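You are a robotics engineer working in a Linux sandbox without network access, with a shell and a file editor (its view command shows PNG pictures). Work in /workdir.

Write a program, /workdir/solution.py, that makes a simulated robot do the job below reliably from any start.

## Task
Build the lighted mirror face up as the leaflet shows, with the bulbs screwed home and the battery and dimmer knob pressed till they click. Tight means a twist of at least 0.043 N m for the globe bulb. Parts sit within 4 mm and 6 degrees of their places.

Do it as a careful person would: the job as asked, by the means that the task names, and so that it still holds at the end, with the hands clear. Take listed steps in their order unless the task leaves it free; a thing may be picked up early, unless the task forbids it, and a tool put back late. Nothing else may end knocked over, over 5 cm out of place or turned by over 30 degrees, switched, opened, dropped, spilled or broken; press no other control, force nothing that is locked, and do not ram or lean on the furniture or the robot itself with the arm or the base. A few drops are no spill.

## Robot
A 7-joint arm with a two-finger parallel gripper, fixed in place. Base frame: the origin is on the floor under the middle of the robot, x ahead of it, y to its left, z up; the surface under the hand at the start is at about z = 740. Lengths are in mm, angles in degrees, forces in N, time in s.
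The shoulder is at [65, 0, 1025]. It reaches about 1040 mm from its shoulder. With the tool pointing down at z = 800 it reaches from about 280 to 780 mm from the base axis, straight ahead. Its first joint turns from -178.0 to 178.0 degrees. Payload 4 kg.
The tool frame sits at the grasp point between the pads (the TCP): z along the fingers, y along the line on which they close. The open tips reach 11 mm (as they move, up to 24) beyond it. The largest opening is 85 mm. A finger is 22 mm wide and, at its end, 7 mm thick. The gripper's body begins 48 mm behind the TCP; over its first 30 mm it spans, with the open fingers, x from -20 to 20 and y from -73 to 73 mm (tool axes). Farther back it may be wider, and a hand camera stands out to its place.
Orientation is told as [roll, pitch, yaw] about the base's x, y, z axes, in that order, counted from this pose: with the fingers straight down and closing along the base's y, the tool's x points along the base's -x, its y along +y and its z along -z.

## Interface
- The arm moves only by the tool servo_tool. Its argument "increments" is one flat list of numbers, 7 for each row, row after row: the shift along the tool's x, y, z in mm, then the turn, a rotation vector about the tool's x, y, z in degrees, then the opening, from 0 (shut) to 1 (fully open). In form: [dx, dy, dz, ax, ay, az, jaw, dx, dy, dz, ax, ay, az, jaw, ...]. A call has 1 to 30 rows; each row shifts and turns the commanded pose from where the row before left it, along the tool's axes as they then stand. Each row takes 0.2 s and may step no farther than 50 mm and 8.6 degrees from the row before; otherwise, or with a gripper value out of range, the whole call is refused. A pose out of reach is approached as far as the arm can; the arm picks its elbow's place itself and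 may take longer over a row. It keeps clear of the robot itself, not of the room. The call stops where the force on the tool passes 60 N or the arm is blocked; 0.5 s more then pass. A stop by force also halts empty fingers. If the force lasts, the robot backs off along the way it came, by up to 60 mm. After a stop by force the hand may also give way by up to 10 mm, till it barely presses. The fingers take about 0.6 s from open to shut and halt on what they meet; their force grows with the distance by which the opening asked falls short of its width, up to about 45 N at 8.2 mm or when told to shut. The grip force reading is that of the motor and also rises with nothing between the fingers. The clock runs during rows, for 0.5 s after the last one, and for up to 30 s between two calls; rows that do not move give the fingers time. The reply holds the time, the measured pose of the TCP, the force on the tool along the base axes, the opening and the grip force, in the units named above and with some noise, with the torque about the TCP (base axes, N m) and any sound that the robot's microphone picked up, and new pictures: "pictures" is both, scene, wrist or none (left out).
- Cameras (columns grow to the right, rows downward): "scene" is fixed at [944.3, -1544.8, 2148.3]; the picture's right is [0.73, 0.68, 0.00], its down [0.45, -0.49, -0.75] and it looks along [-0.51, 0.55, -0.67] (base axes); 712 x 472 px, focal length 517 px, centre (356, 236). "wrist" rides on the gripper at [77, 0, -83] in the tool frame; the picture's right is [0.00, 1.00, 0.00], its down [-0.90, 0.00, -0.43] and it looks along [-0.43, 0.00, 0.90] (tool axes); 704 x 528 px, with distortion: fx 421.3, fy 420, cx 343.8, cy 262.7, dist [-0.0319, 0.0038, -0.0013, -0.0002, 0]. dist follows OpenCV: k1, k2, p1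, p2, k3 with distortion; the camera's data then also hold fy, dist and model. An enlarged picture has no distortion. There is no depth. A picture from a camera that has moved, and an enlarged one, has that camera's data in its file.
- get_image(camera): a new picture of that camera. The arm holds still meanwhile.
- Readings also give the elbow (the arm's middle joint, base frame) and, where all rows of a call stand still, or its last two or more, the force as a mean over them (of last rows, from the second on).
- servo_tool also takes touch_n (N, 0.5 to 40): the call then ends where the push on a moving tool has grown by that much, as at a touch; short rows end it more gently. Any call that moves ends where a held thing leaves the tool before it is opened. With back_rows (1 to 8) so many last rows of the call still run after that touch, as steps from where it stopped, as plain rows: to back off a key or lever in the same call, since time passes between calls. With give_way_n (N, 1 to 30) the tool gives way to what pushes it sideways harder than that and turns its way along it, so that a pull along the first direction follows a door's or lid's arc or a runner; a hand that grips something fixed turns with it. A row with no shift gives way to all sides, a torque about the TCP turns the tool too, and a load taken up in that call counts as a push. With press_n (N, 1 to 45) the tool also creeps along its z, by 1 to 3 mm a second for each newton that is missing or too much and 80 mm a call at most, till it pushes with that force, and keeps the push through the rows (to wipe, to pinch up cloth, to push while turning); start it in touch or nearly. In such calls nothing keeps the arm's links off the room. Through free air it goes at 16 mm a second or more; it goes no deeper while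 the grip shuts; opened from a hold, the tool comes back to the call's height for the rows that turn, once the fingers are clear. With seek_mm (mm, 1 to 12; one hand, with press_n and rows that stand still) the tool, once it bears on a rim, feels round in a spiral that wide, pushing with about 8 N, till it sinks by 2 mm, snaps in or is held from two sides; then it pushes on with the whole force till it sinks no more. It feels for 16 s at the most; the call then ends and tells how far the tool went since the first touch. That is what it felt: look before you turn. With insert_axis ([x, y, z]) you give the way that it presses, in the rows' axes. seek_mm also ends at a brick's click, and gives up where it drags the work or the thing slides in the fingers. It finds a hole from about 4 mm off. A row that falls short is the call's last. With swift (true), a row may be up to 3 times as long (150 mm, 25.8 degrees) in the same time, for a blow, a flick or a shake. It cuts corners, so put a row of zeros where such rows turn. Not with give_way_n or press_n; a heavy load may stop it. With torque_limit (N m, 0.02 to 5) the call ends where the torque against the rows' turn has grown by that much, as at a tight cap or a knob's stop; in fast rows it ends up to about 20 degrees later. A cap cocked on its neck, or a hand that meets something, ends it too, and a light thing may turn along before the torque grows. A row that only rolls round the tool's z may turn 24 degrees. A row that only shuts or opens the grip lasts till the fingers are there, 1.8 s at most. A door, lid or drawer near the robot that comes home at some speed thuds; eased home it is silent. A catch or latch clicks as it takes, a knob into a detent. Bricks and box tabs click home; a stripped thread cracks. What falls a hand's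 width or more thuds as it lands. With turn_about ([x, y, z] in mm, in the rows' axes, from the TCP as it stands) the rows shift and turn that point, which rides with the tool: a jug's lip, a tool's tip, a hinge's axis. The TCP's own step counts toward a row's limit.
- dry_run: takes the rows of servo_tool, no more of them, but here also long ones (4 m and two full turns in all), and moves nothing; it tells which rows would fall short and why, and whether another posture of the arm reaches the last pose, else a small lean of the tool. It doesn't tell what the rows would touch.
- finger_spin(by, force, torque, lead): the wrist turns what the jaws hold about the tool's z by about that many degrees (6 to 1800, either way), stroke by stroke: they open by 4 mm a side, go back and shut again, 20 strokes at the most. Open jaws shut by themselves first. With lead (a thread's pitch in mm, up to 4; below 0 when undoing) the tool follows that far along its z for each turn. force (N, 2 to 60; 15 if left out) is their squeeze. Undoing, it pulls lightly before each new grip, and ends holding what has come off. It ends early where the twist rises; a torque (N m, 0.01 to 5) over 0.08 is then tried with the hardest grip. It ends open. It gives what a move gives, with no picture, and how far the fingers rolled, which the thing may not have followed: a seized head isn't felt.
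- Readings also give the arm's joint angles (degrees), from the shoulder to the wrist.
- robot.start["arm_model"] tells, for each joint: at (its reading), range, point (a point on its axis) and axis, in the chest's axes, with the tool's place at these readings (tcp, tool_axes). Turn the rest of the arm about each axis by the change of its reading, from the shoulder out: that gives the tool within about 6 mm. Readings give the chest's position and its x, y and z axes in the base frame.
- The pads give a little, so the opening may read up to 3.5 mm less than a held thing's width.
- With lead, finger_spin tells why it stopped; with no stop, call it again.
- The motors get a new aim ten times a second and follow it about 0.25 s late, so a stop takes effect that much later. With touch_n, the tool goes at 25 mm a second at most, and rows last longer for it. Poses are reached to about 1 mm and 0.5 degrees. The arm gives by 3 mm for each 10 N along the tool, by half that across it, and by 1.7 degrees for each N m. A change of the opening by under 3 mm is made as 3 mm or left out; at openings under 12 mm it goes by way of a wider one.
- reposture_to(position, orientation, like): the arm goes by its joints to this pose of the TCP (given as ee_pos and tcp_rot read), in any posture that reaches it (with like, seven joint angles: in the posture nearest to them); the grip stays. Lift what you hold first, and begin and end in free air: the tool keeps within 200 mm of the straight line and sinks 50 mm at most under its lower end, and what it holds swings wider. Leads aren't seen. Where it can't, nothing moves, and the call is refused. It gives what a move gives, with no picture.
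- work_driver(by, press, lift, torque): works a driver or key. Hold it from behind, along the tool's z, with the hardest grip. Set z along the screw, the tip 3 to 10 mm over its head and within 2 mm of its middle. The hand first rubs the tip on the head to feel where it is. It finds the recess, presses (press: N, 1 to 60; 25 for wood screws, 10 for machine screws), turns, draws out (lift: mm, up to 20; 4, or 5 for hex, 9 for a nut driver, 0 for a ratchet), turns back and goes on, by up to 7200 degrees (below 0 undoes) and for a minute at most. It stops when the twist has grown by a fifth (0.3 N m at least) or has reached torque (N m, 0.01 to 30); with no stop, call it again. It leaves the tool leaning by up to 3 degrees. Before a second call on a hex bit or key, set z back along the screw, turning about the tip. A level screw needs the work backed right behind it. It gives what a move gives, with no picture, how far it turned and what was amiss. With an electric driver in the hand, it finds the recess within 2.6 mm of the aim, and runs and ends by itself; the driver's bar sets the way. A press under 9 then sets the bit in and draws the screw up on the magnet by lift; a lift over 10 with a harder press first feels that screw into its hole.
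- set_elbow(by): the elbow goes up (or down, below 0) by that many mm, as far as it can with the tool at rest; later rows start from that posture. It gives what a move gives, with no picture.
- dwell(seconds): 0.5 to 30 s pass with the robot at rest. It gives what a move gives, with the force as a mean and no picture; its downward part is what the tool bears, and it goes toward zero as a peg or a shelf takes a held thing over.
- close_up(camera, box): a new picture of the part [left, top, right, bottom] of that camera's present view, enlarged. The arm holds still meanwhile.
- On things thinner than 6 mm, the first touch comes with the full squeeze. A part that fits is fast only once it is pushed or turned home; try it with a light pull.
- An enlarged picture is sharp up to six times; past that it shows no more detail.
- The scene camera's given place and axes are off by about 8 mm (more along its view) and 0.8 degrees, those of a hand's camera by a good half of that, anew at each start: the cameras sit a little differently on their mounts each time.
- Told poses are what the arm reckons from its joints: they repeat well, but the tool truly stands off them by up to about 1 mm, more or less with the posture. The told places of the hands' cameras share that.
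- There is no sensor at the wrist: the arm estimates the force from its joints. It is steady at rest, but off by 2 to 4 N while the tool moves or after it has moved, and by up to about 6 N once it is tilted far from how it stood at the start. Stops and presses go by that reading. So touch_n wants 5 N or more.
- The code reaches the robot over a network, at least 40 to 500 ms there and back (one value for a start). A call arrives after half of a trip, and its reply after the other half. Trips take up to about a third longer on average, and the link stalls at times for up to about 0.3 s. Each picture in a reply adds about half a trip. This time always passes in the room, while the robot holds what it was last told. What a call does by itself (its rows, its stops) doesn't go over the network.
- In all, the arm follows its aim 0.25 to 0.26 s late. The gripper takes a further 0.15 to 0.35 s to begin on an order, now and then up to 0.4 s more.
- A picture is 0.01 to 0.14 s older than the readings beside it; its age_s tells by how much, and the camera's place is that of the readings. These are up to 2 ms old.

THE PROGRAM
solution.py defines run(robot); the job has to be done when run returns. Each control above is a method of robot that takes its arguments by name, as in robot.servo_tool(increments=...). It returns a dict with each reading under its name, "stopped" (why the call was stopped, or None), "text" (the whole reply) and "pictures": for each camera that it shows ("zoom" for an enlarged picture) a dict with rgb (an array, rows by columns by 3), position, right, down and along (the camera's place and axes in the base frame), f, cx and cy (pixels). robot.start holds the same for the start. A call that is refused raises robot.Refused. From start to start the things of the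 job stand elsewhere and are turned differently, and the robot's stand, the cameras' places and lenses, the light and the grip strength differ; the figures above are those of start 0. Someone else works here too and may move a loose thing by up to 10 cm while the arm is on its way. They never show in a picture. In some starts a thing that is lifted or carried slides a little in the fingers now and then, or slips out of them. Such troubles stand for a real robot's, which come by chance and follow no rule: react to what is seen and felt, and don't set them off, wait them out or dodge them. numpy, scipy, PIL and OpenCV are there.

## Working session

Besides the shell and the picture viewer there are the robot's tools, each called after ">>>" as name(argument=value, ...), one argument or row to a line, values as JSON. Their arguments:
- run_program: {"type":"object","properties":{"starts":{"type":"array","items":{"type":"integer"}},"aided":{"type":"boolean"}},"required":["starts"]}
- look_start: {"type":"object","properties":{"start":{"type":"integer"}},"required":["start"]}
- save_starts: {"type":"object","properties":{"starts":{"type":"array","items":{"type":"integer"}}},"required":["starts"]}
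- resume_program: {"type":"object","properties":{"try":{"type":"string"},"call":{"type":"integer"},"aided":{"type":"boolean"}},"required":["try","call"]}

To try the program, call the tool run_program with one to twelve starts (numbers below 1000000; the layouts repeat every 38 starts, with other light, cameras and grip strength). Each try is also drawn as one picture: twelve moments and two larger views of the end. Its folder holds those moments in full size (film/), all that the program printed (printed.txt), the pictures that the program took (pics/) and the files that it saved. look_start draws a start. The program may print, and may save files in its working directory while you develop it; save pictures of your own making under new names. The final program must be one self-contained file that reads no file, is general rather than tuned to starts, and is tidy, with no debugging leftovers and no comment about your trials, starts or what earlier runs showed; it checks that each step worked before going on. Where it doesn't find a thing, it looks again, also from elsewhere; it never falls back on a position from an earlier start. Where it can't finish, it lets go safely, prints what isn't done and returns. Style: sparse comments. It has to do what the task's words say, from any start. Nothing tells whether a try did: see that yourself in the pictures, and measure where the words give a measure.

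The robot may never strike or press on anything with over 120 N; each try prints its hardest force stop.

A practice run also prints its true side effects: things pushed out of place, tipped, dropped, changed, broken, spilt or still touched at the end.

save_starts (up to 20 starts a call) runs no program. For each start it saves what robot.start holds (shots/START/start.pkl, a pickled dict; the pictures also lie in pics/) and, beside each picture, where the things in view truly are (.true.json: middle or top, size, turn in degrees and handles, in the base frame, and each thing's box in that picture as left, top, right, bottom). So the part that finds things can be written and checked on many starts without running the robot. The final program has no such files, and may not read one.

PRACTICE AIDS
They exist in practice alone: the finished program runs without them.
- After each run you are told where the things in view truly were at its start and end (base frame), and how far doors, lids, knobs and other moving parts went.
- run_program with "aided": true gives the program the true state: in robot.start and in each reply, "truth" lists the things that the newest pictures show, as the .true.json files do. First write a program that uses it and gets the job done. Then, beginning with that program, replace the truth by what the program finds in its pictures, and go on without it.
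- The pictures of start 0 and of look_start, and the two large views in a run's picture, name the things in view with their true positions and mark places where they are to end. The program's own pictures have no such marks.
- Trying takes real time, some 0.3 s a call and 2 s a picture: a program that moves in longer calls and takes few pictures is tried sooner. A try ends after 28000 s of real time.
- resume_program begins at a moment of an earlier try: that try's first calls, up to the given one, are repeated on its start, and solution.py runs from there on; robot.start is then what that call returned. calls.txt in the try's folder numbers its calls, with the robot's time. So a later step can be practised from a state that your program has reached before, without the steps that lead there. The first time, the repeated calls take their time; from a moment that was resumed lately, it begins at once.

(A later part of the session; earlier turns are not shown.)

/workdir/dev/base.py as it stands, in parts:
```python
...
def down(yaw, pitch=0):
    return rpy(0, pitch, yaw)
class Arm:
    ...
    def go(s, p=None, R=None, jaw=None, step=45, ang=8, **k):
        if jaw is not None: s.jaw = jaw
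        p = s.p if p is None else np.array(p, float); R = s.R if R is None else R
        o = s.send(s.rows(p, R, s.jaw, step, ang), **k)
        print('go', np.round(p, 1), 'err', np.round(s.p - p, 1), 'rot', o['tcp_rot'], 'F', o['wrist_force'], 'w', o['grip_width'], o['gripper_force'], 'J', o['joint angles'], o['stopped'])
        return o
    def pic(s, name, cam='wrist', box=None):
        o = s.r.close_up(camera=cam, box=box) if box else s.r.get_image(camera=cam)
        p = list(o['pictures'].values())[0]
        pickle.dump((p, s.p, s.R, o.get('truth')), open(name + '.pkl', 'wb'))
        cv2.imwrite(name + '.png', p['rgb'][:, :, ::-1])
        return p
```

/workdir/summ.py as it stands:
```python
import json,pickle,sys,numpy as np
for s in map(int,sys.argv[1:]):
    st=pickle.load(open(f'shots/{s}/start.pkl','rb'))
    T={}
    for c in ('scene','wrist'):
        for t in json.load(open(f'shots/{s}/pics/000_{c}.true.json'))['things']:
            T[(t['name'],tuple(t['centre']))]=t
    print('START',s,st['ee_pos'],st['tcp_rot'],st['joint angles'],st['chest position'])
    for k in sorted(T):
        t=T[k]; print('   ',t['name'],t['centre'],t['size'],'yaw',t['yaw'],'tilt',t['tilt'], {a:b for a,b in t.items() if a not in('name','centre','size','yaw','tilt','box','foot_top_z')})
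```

View /tmp/a.png

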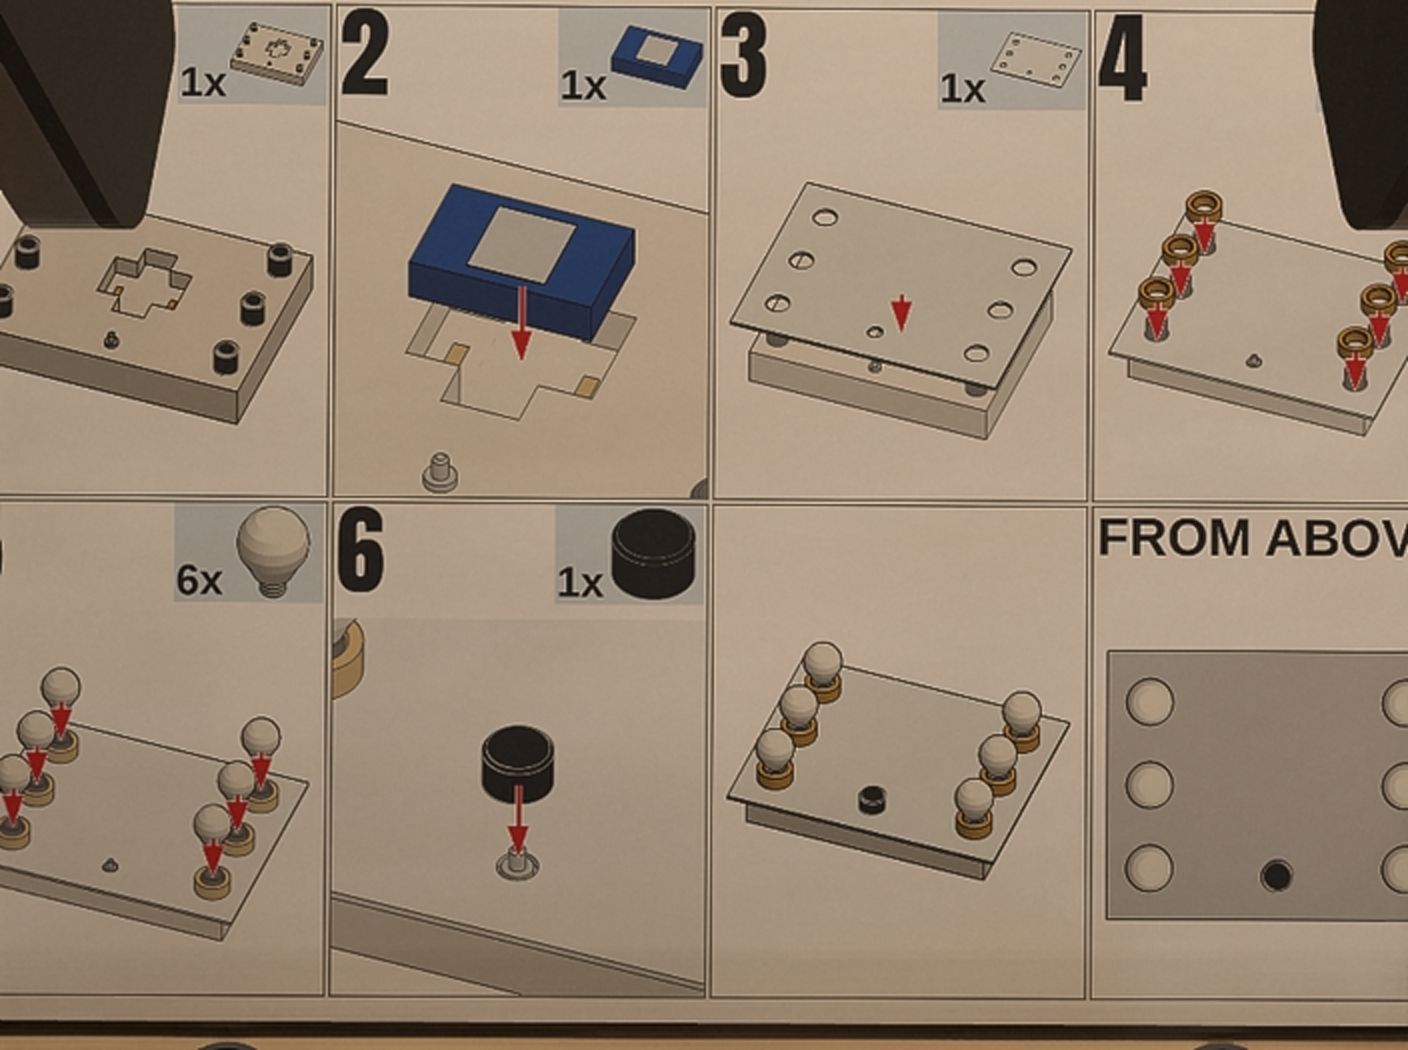

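View /tmp/b.png

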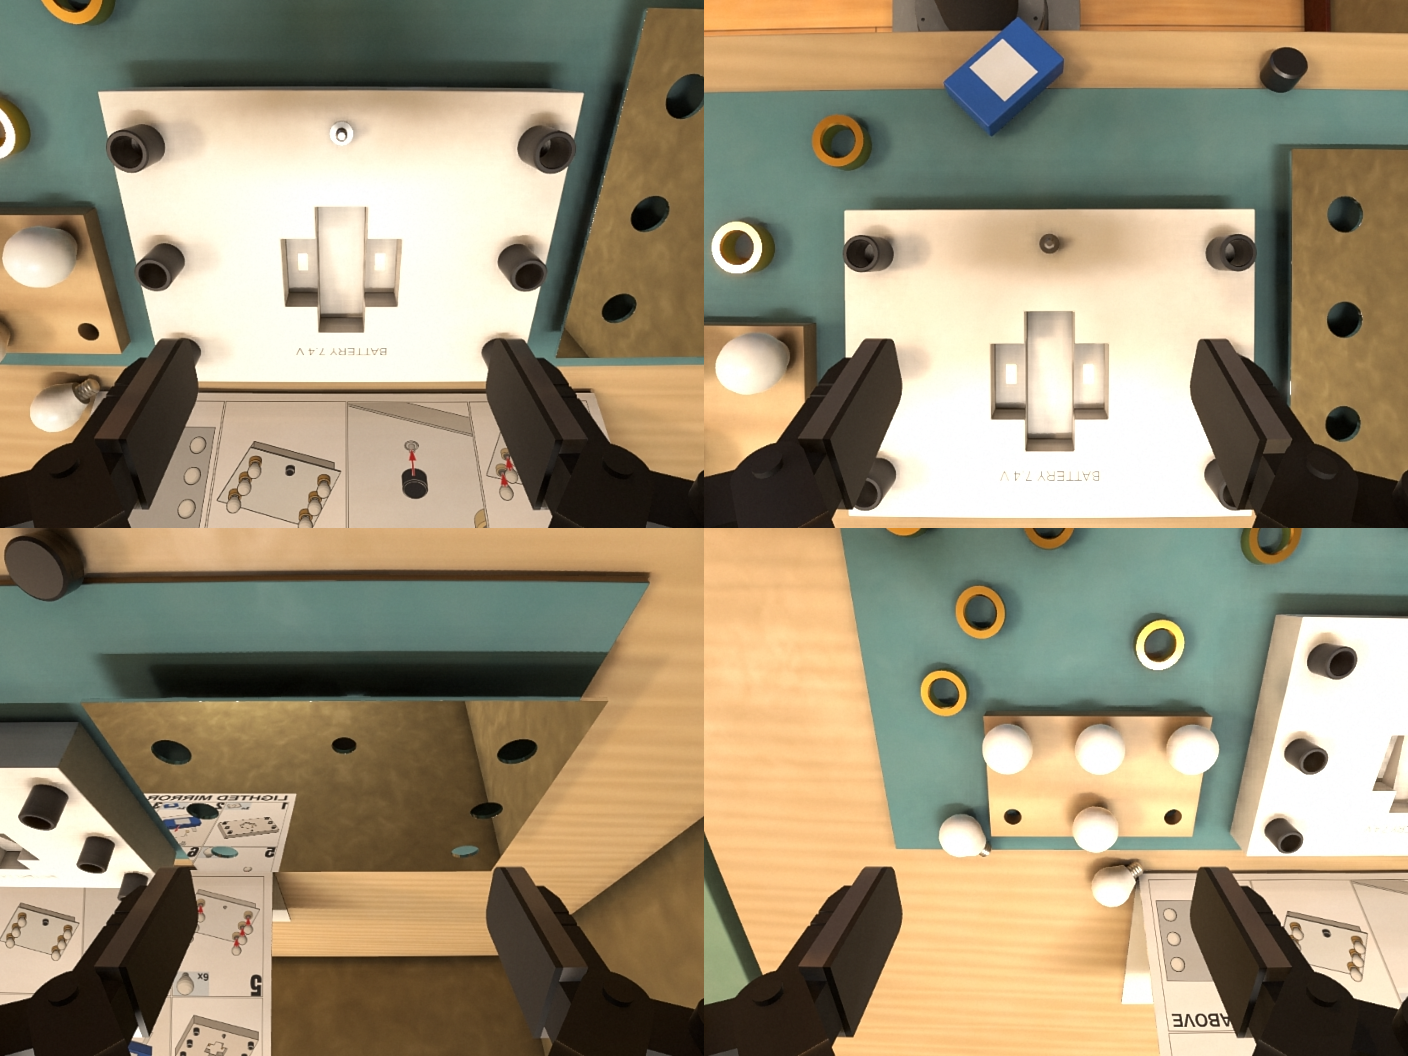

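```bash
cd /workdir
python3 - <<'E'
import pickle,numpy as np
for s in (0,1,2,3,13,22):
    st=pickle.load(open(f'/workdir/shots/{s}/start.pkl','rb'))
    m=st['arm_model']; P=np.array(m['point']); 
    print(s,m['point'][:2],m['range'][1], np.linalg.norm(P[3]-P[1]).round(1), np.linalg.norm(P[5]-P[3]).round(1), np.linalg.norm(np.array(m['tcp'])-P[5]).round(1))
    w=st['pictures']['wrist']; print('  ',w['f'],w['fy'],w['cx'],w['cy'],w['dist'],w['rgb'].shape,(w['position']-st['ee_pos']).round(1),w['along'],w['right'])
E
cat dev/base.py > solution.py; cat >> solution.py <<'E'
def run(robot):
    a = Arm(robot)
    H = np.array([330., 542, 0]); u = np.array([1, -1, 0]) / 2**.5; v = np.array([1, 1, 0]) / 2**.5
    Z = np.array([0, 0, 1.])
    C = np.array([77, 0, -83.]); A = np.array([-0.43, 0, 0.903])
    def view(t, dist, yaw, pitch, name):
        R = down(yaw, pitch)
        p = t - R @ (C + A * dist)
        a.go(p, R); a.pic(name)
    T = H + 800 * Z
    view(T, 300, 0, 0, 'g0')
    view(T, 300, -45, 0, 'g1')
    view(T, 300, -90, 0, 'g2')
    view(T, 300, -135, 0, 'g3')
    view(T, 300, -135, 25, 'g4')
    a.pic('g4a', box=[230, 170, 470, 350])
    view(T, 220, -135, 25, 'g5')
    view(T - 75 * v, 200, -135, 0, 'g6'); a.pic('g6a', box=[290, 220, 410, 310])
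    view(T - 68 * v + 110 * u, 200, -135, 25, 'g7'); a.pic('g7a', box=[290, 220, 410, 310])
    view(T - 68 * v + 110 * u, 200, -135, 0, 'g8'); a.pic('g8a', box=[290, 220, 410, 310])
    view(H + 226 * u + 144 * v + 760 * Z, 250, -135, 20, 'g9'); a.pic('g9a', box=[270, 200, 430, 320])
    view(H + 367 * u + 93 * v + 760 * Z, 250, -135, 20, 'g10'); a.pic('g10a', box=[270, 200, 430, 320])
    view(T, 300, -135, 0, 'g3')
    P = H - 295 * u - 25 * v + 771 * Z
    view(P, 330, -135, 25, 'g11')
    view(P, 300, -100, 25, 'g12')
    a.go(H - 200 * u - 200 * v + 950 * Z, down(-45, 0))
    a.go(H - 200 * u - 200 * v + 950 * Z, down(45, 0))
    view(P - 100 * v, 280, 45, -50, 'g13')
    view(P - 100 * v, 280, 45, -60, 'g14')
    a.pic('s0', 'scene', box=[470, 90, 680, 230])
E
```

```text
0 [[60.0, 0.0, -128.4], [65.4, -0.4, 0.0]] [-126.0, 126.0] 420.8 314.5 309.5
   421.3 420.0 343.8 262.7 [-0.0319  0.0038 -0.0013 -0.0002  0.    ] (528, 704, 3) [-76.5  -0.1  82.4] [ 4.304e-01  8.000e-04 -9.026e-01] [-0.e+00  1.e+00  8.e-04]
1 [[60.0, 0.0, -128.4], [60.1, -5.4, 0.0]] [-126.0, 126.0] 420.8 314.4 309.5
   421.3 420.0 343.8 262.7 [-0.0319  0.0038 -0.0013 -0.0002  0.    ] (528, 704, 3) [-76.7   0.   82.3] [ 0.43   -0.0015 -0.9028] [-0.001   1.     -0.0021]
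2 [[60.0, 0.0, -128.4], [65.4, 0.1, 0.0]] [-126.0, 126.0] 420.8 314.4 309.5
   421.3 420.0 343.8 262.7 [-0.0319  0.0038 -0.0013 -0.0002  0.    ] (528, 704, 3) [-77.2   0.   81.9] [ 0.4306  0.0022 -0.9026] [-3.7e-03  1.0e+00  7.0e-04]
3 [[60.0, 0.0, -128.4], [65.2, -1.4, 0.0]] [-126.0, 126.0] 420.7 314.4 309.5
   421.3 420.0 343.8 262.7 [-0.0319  0.0038 -0.0013 -0.0002  0.    ] (528, 704, 3) [-77.2  -0.5  82.2] [ 4.306e-01  6.000e-04 -9.025e-01] [4.e-04 1.e+00 8.e-04]
13 [[60.0, 0.0, -128.4], [61.7, -5.1, 0.0]] [-126.0, 126.0] 420.8 314.5 309.5
   421.3 420.0 343.8 262.7 [-0.0319  0.0038 -0.0013 -0.0002  0.    ] (528, 704, 3) [-77.1  -0.3  82.1] [ 4.325e-01  4.000e-04 -9.017e-01] [-0.0045  1.     -0.0018]
22 [[60.0, 0.0, -128.4], [60.1, -5.4, 0.0]] [-126.0, 126.0] 420.8 314.4 309.5
   421.3 420.0 343.8 262.7 [-0.0319  0.0038 -0.0013 -0.0002  0.    ] (528, 704, 3) [-76.5   0.   82.2] [ 0.4337  0.001  -0.9011] [-2.7e-03  1.0e+00 -2.0e-04]
```

>>> run_program(
  starts=[0],
)

```text
start 0: the program ran to its end; ended at 39 s after 41 calls; force stops 0; side effects: none; picture: runs/005_start0/film.png
truly, at the start (base frame, mm): mirror housing middle [330.0, 542.0, 777.0], turned -45.0 degrees; mirror pane middle [103.0, 733.0, 771.0], turned -45.0 degrees; trim ring middle [492.0, 151.0, 753.0], turned -11.0 degrees; trim ring middle [428.0, 340.0, 753.0], turned 18.0 degrees; trim ring middle [505.0, 232.0, 753.0], turned 43.0 degrees; trim ring middle [327.0, 339.0, 753.0], turned -105.0 degrees; trim ring middle [429.0, 226.0, 753.0], turned -78.0 degrees; trim ring middle [569.0, 250.0, 753.0], turned -136.0 degrees; battery pack middle [217.0, 386.0, 754.0], turned 179.0 degrees; globe bulb middle [460.0, 411.0, 775.0], turned -45.0 degrees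; globe bulb middle [510.0, 361.0, 775.0], turned -45.0 degrees; globe bulb middle [559.0, 312.0, 775.0], turned -45.0 degrees; globe bulb middle [592.0, 484.0, 756.0], turned 76.0 degrees; globe bulb middle [559.0, 411.0, 775.0], turned -45.0 degrees; globe bulb middle [655.0, 348.0, 762.0], turned 24.0 degrees; black dimmer knob middle [76.0, 518.0, 751.0], turned -99.0 degrees
truly, at the end (base frame, mm): mirror housing middle [330.0, 542.0, 777.0], turned -45.0 degrees; mirror pane middle [103.0, 733.0, 771.0], turned -45.0 degrees; trim ring middle [492.0, 151.0, 753.0], turned -11.0 degrees; trim ring middle [428.0, 340.0, 753.0], turned 18.0 degrees; trim ring middle [505.0, 232.0, 753.0], turned 43.0 degrees; trim ring middle [327.0, 339.0, 753.0], turned -105.0 degrees; trim ring middle [429.0, 226.0, 753.0], turned -78.0 degrees; trim ring middle [569.0, 250.0, 753.0], turned -136.0 degrees; battery pack middle [217.0, 386.0, 754.0], turned 179.0 degrees; globe bulb middle [460.0, 411.0, 775.0], turned -45.0 degrees; globe bulb middle [510.0, 361.0, 775.0], turned -45.0 degrees; globe bulb middle [559.0, 312.0, 775.0], turned -45.0 degrees; globe bulb middle [592.0, 484.0, 756.0], turned 76.0 degrees; globe bulb middle [559.0, 411.0, 775.0], turned -45.0 degrees; globe bulb middle [655.0, 348.0, 762.0], turned 24.0 degrees; black dimmer knob middle [76.0, 518.0, 751.0], turned -99.0 degrees
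1.4] rot [-0.1, 0.0, -44.7] F [-0.7, -2.1, -0.8] w 85.2 0.0 J [71.2, 47.5, 9.5, 44.6, -7.0, 88.5, 70.7] None
go [330.  594.  987.9] err [ 0.5 -0.1 -1.2] rot [0.0, -0.1, -90.3] F [-0.9, -1.3, -0.5] w 85.2 0.1 J [70.2, 54.0, 18.5, 32.4, -14.9, 95.1, 29.3] None
go [366.8 578.8 987.9] err [-0.4  0.1  1.1] rot [0.0, 0.2, -135.3] F [1.6, -1.2, -0.6] w 85.2 0.1 J [68.1, 54.3, 24.1, 31.8, -19.4, 95.7, -10.9] None
go [307.2 519.2 992.3] err [ 0.1 -1.2 -0.2] rot [-0.2, 25.1, -134.7] F [-0.3, -1.3, -0.5] w 85.2 0.0 J [93.6, 25.9, 35.2, 93.2, -10.3, 41.4, -12.6] None
go [306.7 518.7 912.3] err [ 0.5  0.1 -0.1] rot [0.0, 24.9, -135.2] F [0.9, -1.6, -0.5] w 85.2 0.0 J [90.6, 31.9, 30.9, 99.8, -13.7, 29.3, -11.5] None
go [283.3 495.3 897.6] err [0.1 0.3 0.1] rot [0.0, -0.1, -134.7] F [0.5, -1.8, -0.8] w 85.2 0.1 J [80.2, 40.4, 26.2, 79.1, -18.5, 64.8, -6.3] None
go [336.3 392.7 892.3] err [-0.7 -0.2  0.8] rot [0.2, 25.0, -135.1] F [1.8, -0.9, 0.4] w 85.2 0.1 J [79.5, 22.4, 27.3, 120.2, -19.2, 15.8, 6.1] None
go [366.1 422.5 897.6] err [ 0.2  0.2 -0.3] rot [0.0, 0.2, -135.1] F [0.3, -0.6, 0.5] w 85.2 0.1 J [66.5, 37.0, 21.1, 84.4, -14.3, 61.1, 2.6] None
go [577.4 469.8 904.6] err [ 0.1  0.8 -0.7] rot [0.0, 19.8, -134.9] F [0.5, -0.3, -0.9] w 85.2 0.0 J [50.4, 46.8, 18.2, 66.7, -19.8, 49.4, 15.6] None
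go [641.  334.  904.6] err [-0.2  0.2  0.3] rot [-0.2, 19.9, -134.9] F [-0.5, -0.9, -0.4] w 85.2 0.0 J [33.7, 43.0, 12.9, 73.4, -21.3, 47.1, 31.8] None
go [366.8 578.8 987.9] err [-0.3 -0.3 -1.5] rot [0.4, 0.1, -135.2] F [1.3, -2.1, -0.4] w 85.2 0.1 J [66.7, 54.3, 18.2, 31.7, -14.4, 95.2, -12.4] None
go [ 81.1 710.3 993.3] err [0.1 0.3 0.7] rot [-0.2, 25.3, -134.8] F [1.5, -3.0, 0.6] w 85.2 0.0 J [107.7, 48.4, 29.5, 50.6, -4.3, 66.4, -44.4] None
go [ 98.1 701.1 963.3] err [-0.3 -0.9 -0.7] rot [0.1, 25.1, -100.2] F [1.0, 0.4, -1.5] w 85.2 0.0 J [94.5, 40.7, 11.8, 68.6, -6.2, 46.5, -4.1] None
go [ 47.2 542.  950. ] err [ 0.6 -0.7  0.3] rot [-0.5, 0.0, -44.8] F [0.8, -1.5, 0.9] w 85.2 0.0 J [88.7, 36.1, -4.1, 73.5, 2.2, 70.8, 42.5] None
go [ 47.2 542.  950. ] err [-0.5  0.4  1.6] rot [0.1, -0.3, 45.0] F [1.5, 1.3, -0.7] w 85.2 0.1 J [77.5, 38.3, -25.8, 73.4, 16.7, 71.6, 121.4] None
go [-78.7 550.5 846.9] err [ 0.1  0.9 -0. ] rot [-0.3, -49.9, 45.2] F [1.5, -2.7, -0.7] w 85.2 0.0 J [105.8, 55.6, -37.9, 96.2, 87.7, 79.6, 38.3] None
go [-86.3 542.9 818.3] err [-0.5 -0.4  0.8] rot [0.9, -60.0, 44.1] F [2.0, -1.4, -1.4] w 85.2 0.2 J [107.1, 67.7, -44.8, 96.7, 100.1, 97.0, 27.8] None
```

```bash
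cd /workdir; cat > tile.py <<'E'
import sys,cv2,numpy as np
# tile.py out cols scale files...
out,cols,sc=sys.argv[1],int(sys.argv[2]),float(sys.argv[3])
ims=[]
for f in sys.argv[4:]:
    a=cv2.imread(f); W,H=int(704*sc),int(528*sc)
    k=min(W/a.shape[1],H/a.shape[0]); a=cv2.resize(a,(min(W,int(a.shape[1]*k)),min(H,int(a.shape[0]*k))),interpolation=cv2.INTER_AREA if k<1 else cv2.INTER_CUBIC)
    b=np.zeros((H,W,3),np.uint8); b[:a.shape[0],:a.shape[1]]=a
    cv2.putText(b,f.split('/')[-1][:-4],(4,16),0,.55,(0,255,255),2); ims.append(b)
while len(ims)%cols: ims.append(ims[0]*0)
cv2.imwrite(out,np.vstack([np.hstack(ims[i:i+cols]) for i in range(0,len(ims),cols)]))
E
cd runs/005_start0; python3 ../../tile.py /tmp/a.png 3 0.8 g4.png g4a.png g6a.png g7a.png g8a.png g9.png g9a.png g10a.png g11.png;  python3 ../../tile.py /tmp/b.png 2 1 g13.png g14.png s0.png g3.png
```

```text
(no output)
```

View /tmp/a.png

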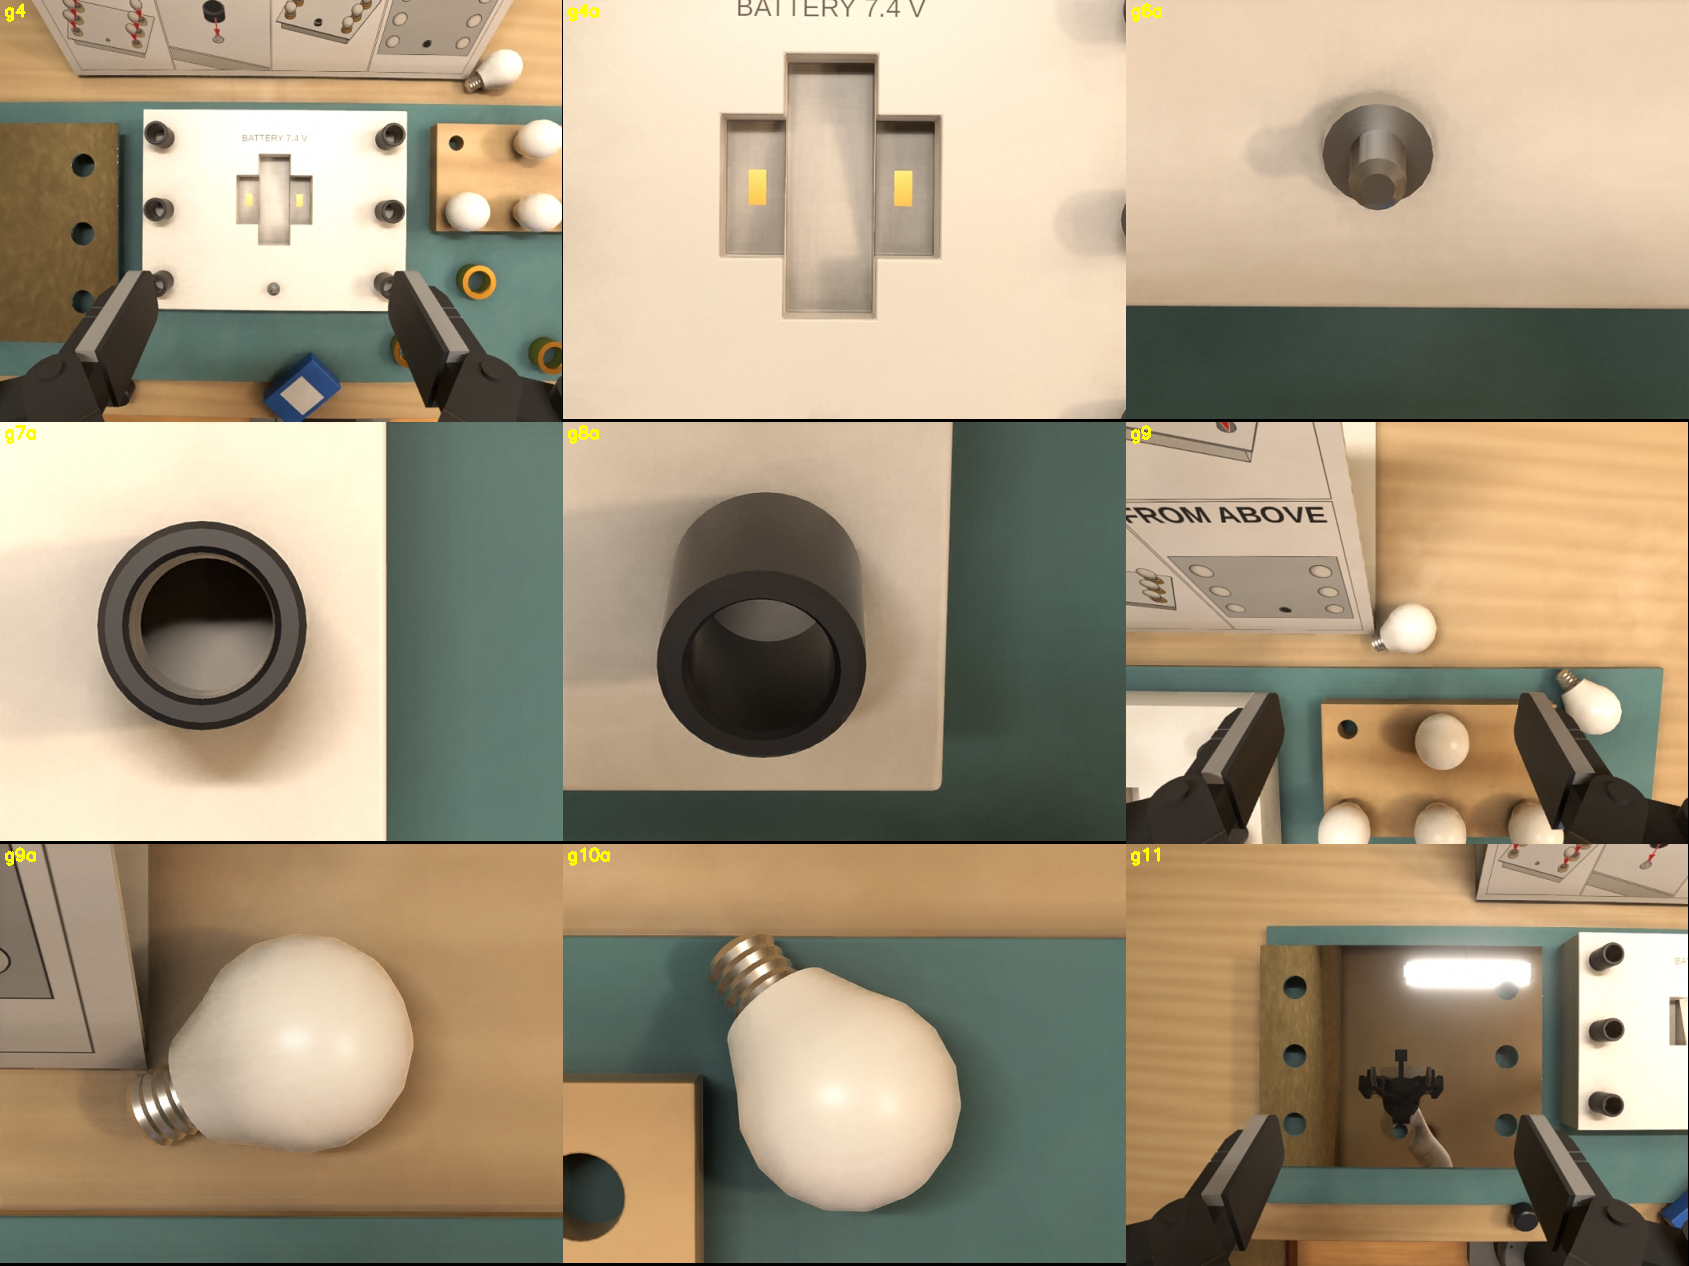

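View /tmp/b.png

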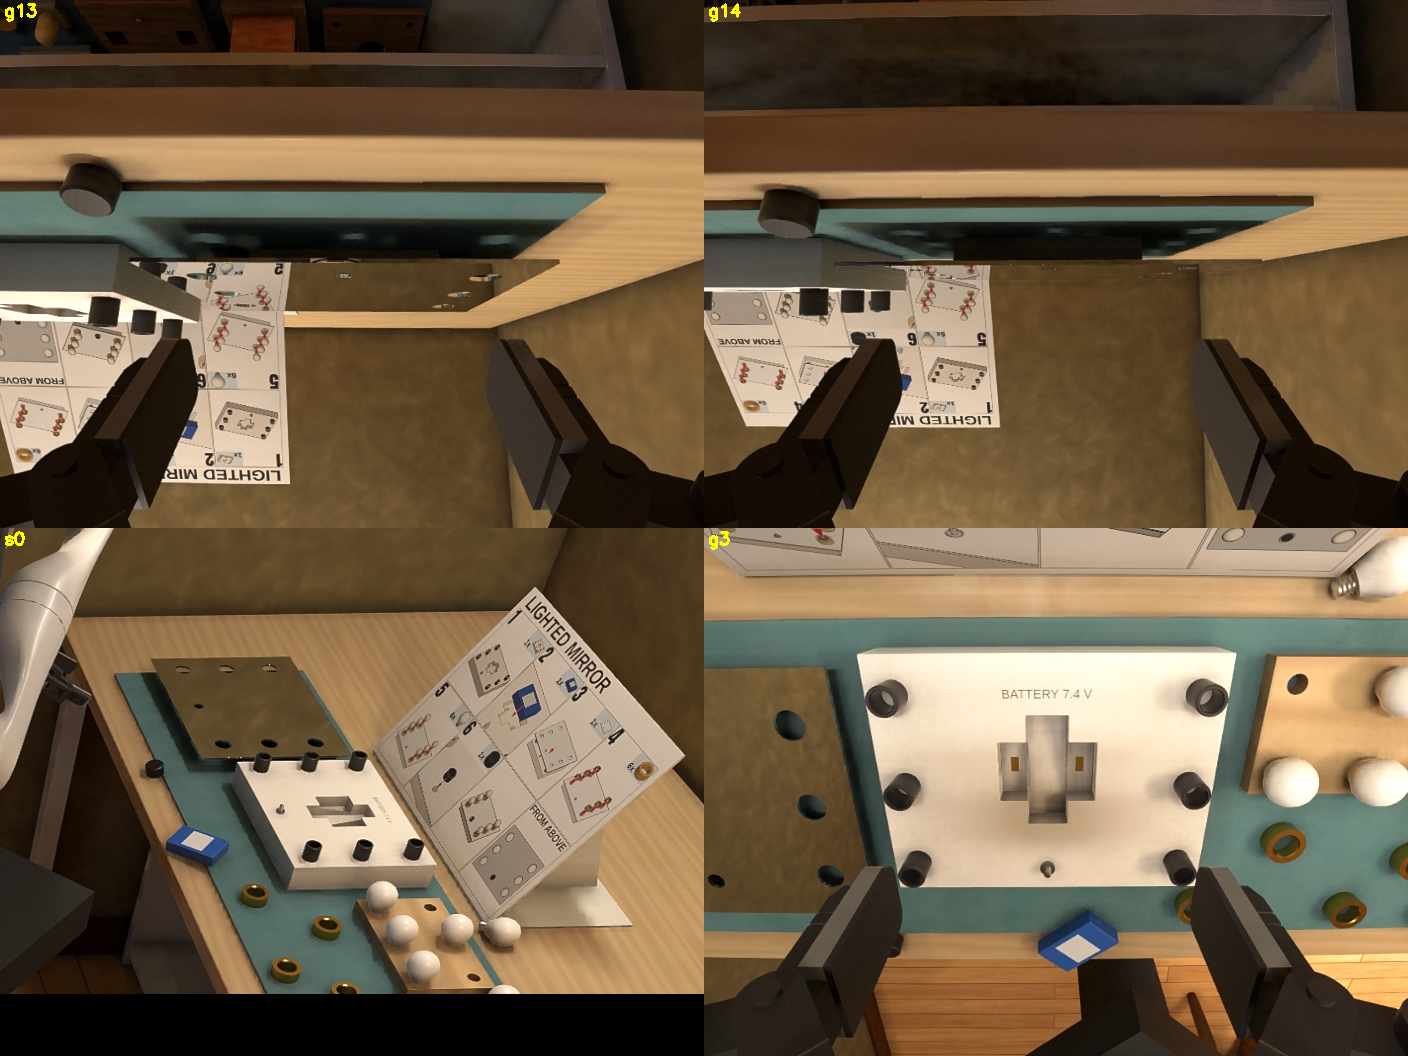

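```bash
cd /workdir; cat > dev/geo.py <<'E'
import numpy as np, cv2, pickle
from scipy.spatial.transform import Rotation as Rot
from scipy.optimize import least_squares
from scipy.ndimage import map_coordinates
class View:
    def __init__(s, p):
        s.rgb = p['rgb']; s.img = cv2.GaussianBlur(s.rgb.astype(np.float32), (0, 0), 0.7)
        s.c0 = np.array(p['position'], float)
        U, _, Vt = np.linalg.svd(np.array([p['right'], p['down'], p['along']], float).T); s.A0 = U @ Vt
        s.f = np.array([p['f'], p.get('fy', p['f'])]); s.pp = np.array([p['cx'], p['cy']])
        s.dist = np.array(p.get('dist', np.zeros(5)), float); s.zoom = 'dist' not in p
        s.cal(np.zeros(6))
    def cal(s, d):
        s.c = s.c0 + s.A0 @ d[:3]; s.A = s.A0 @ Rot.from_rotvec(np.radians(d[3:])).as_matrix()
    def proj(s, P):
        q = (np.asarray(P) - s.c) @ s.A; x, y = q[..., 0] / q[..., 2], q[..., 1] / q[..., 2]
        k1, k2, p1, p2, k3 = s.dist; r = x * x + y * y; g = 1 + r * (k1 + r * (k2 + r * k3))
        return np.stack([x * g + 2 * p1 * x * y + p2 * (r + 2 * x * x), y * g + p1 * (r + 2 * y * y) + 2 * p2 * x * y], -1) * s.f + s.pp - OFF
    def ray(s, uv):
        n = (np.asarray(uv, float).reshape(-1, 1, 2) + OFF - s.pp) / s.f
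        n = cv2.undistortPoints(n, np.eye(3), s.dist).reshape(-1, 2)
        d = np.c_[n, np.ones(len(n))] @ s.A.T
        return (d / np.linalg.norm(d, axis=1, keepdims=True)).reshape(np.shape(uv)[:-1] + (3,))
    def at(s, uv, z):
        d = s.ray(uv); return s.c + d * ((z - s.c[2]) / d[..., 2:])
OFF = 0.5
def load(f):
    p, tp, tR, _ = pickle.load(open(f, 'rb')); v = View(p); v.tp, v.tR = tp, tR; return v
def edges(v, uv, n, reach):
    t = np.arange(-reach, reach + .01, .5)
    S = uv[:, None] + n[:, None] * t[None, :, None]
    I = np.stack([map_coordinates(v.img[..., k], [S[..., 1], S[..., 0]], order=1, mode='nearest') for k in range(3)], -1)
    g = np.linalg.norm(np.gradient(I, axis=1), axis=2)
    k = g[:, 1:-1].argmax(1) + 1; i = np.arange(len(k))
    a, b, c = g[i, k - 1], g[i, k], g[i, k + 1]
    d = t[k] + .5 * np.clip(.5 * (a - c) / np.minimum(a - 2 * b + c, -1e-6), -1, 1)
    return uv + n * d[:, None], b
def fingers(uv):
    x, y = uv[..., 0], uv[..., 1]
    return (y > 320) & (np.abs(x - 344) > 125)
E
cat > dev/m1.py <<'E'
import sys; sys.path.insert(0,'dev')
from geo import *
names=['004_start0/h0','004_start0/h1','004_start0/h2']+['005_start0/'+n for n in 'g0 g1 g2 g3 g4 g5 g4a g7a g8a g7 g8'.split()]
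V=[load('runs/'+n+'.pkl') for n in names]
keys='cx cy yaw ztop su sv sr sh pu pv pc qu qv hu hv'.split()
x=np.r_[np.zeros(6),330,542,-45,786,110,68,11,22,35.5,23,5,15,42,125,95]
def model(x):
    cx,cy,yaw,zt,su,sv,sr,sh,pu,pv,pc,qu,qv,hu,hv=x[6:]
    P=[];T=[];K=[]
    def seg(a,b,n,k):
        a=np.array(a,float);b=np.array(b,float)
        for t in np.linspace(.15,.85,n): P.append(a+(b-a)*t);T.append((b-a)/np.linalg.norm(b-a));K.append(k)
    for s in (1,-1):
        seg([-hu,s*hv,0],[hu,s*hv,0],14,0); 
        for r in (1,-1):
            seg([s*hu,r*20,0],[s*hu,r*48,0],4,0)
            seg([r*qu,pc+s*pv,0],[r*pu,pc+s*pv,0],4,0)
            seg([r*qu,pc+s*pv,0],[r*qu,pc+s*qv,0],4,0)
        seg([s*pu,pc-pv,0],[s*pu,pc+pv,0],6,0); seg([-qu,pc+s*qv,0],[qu,pc+s*qv,0],5,0)
    for s in (1,-1):
        for j in (-1,0,1):
            for h,k in ((0,1),(sh,2)):
                for a in np.arange(24)*np.pi/12:
                    P.append([s*su+sr*np.cos(a),j*sv+sr*np.sin(a),h]);T.append([-np.sin(a),np.cos(a),0]);K.append(k)
    R=Rot.from_euler('z',yaw,degrees=True).as_matrix()
    return np.array(P)@R.T+[cx,cy,zt],np.array(T)@R.T,np.array(K)
for reach in (12,8,5,3,3,2):
    P,T,K=model(x); obs=[]
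    for v in V:
        v.cal(x[:6]); uv=v.proj(P); t=v.proj(P+T*.1)-uv; n=np.c_[t[:,1],-t[:,0]]; n/=np.linalg.norm(n,axis=1)[:,None]
        N=np.cross(T,[0,0,1]); w=v.c-P; face=(N*w).sum(1)/np.linalg.norm(w,axis=1)
        ok=(K==0)|((K==1)&(face>.1))|((K==2)&(face<-.1))
        ok&=(uv>8).all(1)&(uv<np.array(v.rgb.shape[1::-1])-8).all(1)
        if not v.zoom: ok&=~fingers(uv)
        z=v.f[0]/421
        e,g=edges(v,uv[ok],n[ok],reach*z); obs.append((np.where(ok)[0],e,n[ok],z))
    def res(x):
        P=model(x)[0]; r=[]
        for v,(i,e,n,z) in zip(V,obs):
            v.cal(x[:6]); r.append(((v.proj(P[i])-e)*n).sum(1)/z)
        return np.concatenate(r)
    s=least_squares(res,x,loss='cauchy',f_scale=reach/6); x=s.x
    print(reach,np.median(np.abs(s.fun)).round(2),x[:6].round(2),dict(zip(keys,x[6:].round(2).tolist())))
np.save('dev/cal0.npy',x)
P,T,K=model(x)
for v,(i,e,n,z),nm in zip(V,obs,names):
    v.cal(x[:6]); r=((v.proj(P[i])-e)*n).sum(1)/z
    w=np.abs(r)<1.5
    print(nm,np.median(np.abs(r)).round(2),np.linalg.lstsq(n[w],r[w],rcond=None)[0].round(2))
    im=v.rgb[:,:,::-1].copy()
    for p in v.proj(P[i]): cv2.circle(im,tuple(np.round(p).astype(int)),1,(0,0,255),-1)
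    cv2.imwrite('/tmp/m_'+nm.split('/')[1]+'.png',im)
E
python3 dev/m1.py; python3 tile.py /tmp/a.png 3 0.8 /tmp/m_{h1,g0,g5,g4a,g7a,g8a}.png
```

```text
12 0.61 [ 0.95  1.25 -3.63  0.4  -0.21 -0.06] {'cx': 329.85, 'cy': 541.86, 'yaw': -44.93, 'ztop': 785.79, 'su': 104.89, 'sv': 68.18, 'sr': 9.39, 'sh': 20.76, 'pu': 35.88, 'pv': 23.34, 'pc': 10.07, 'qu': 15.07, 'qv': 43.16, 'hu': 124.85, 'hv': 94.89}
8 0.4 [ 0.86  1.27 -3.87  0.41 -0.19 -0.1 ] {'cx': 329.86, 'cy': 541.9, 'yaw': -44.93, 'ztop': 785.94, 'su': 105.04, 'sv': 68.15, 'sr': 10.44, 'sh': 20.48, 'pu': 35.89, 'pv': 23.35, 'pc': 10.01, 'qu': 15.11, 'qv': 43.17, 'hu': 124.89, 'hv': 94.9}
5 0.4 [ 0.87  1.29 -3.92  0.41 -0.19 -0.1 ] {'cx': 329.88, 'cy': 541.91, 'yaw': -44.93, 'ztop': 785.86, 'su': 105.13, 'sv': 68.16, 'sr': 10.45, 'sh': 20.66, 'pu': 35.91, 'pv': 23.37, 'pc': 10.02, 'qu': 15.12, 'qv': 43.19, 'hu': 124.94, 'hv': 94.94}
3 0.38 [ 0.78  1.37 -4.03  0.43 -0.17 -0.11] {'cx': 329.89, 'cy': 541.91, 'yaw': -44.93, 'ztop': 785.76, 'su': 105.21, 'sv': 68.17, 'sr': 10.45, 'sh': 20.93, 'pu': 35.92, 'pv': 23.38, 'pc': 10.02, 'qu': 15.15, 'qv': 43.23, 'hu': 125.04, 'hv': 95.0}
3 0.38 [ 0.78  1.38 -4.01  0.43 -0.17 -0.11] {'cx': 329.89, 'cy': 541.9, 'yaw': -44.92, 'ztop': 785.77, 'su': 105.2, 'sv': 68.18, 'sr': 10.45, 'sh': 20.96, 'pu': 35.92, 'pv': 23.38, 'pc': 10.02, 'qu': 15.15, 'qv': 43.22, 'hu': 125.03, 'hv': 94.99}
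2 0.37 [ 0.69  1.41 -4.09  0.44 -0.15 -0.12] {'cx': 329.9, 'cy': 541.91, 'yaw': -44.91, 'ztop': 785.71, 'su': 105.25, 'sv': 68.19, 'sr': 10.44, 'sh': 21.2, 'pu': 35.95, 'pv': 23.4, 'pc': 10.02, 'qu': 15.16, 'qv': 43.25, 'hu': 125.08, 'hv': 95.02}
004_start0/h0 0.4 [ 0.08 -0.5 ]
004_start0/h1 0.45 [-0.19  0.46]
004_start0/h2 0.24 [ 0.05 -0.1 ]
005_start0/g0 0.17 [0.14 0.02]
005_start0/g1 0.17 [-0.02 -0.  ]
005_start0/g2 0.5 [-0.63  0.28]
005_start0/g3 0.88 [-0.86 -0.55]
005_start0/g4 0.32 [0.17 0.33]
005_start0/g5 0.43 [ 0.66 -0.16]
005_start0/g4a 0.28 [-0.13  0.29]
005_start0/g7a nan [0. 0.]
005_start0/g8a 0.62 [ 0.28 -0.78]
005_start0/g7 0.96 [ 1.24 -0.34]
005_start0/g8 0.22 [-0.18  0.19]
numpy/_core/fromnumeric.py:3860: RuntimeWarning: Mean of empty slice.
  return _methods._mean(a, axis=axis, dtype=dtype,
numpy/_core/_methods.py:144: RuntimeWarning: invalid value encountered in scalar divide
  ret = ret.dtype.type(ret / rcount)
```

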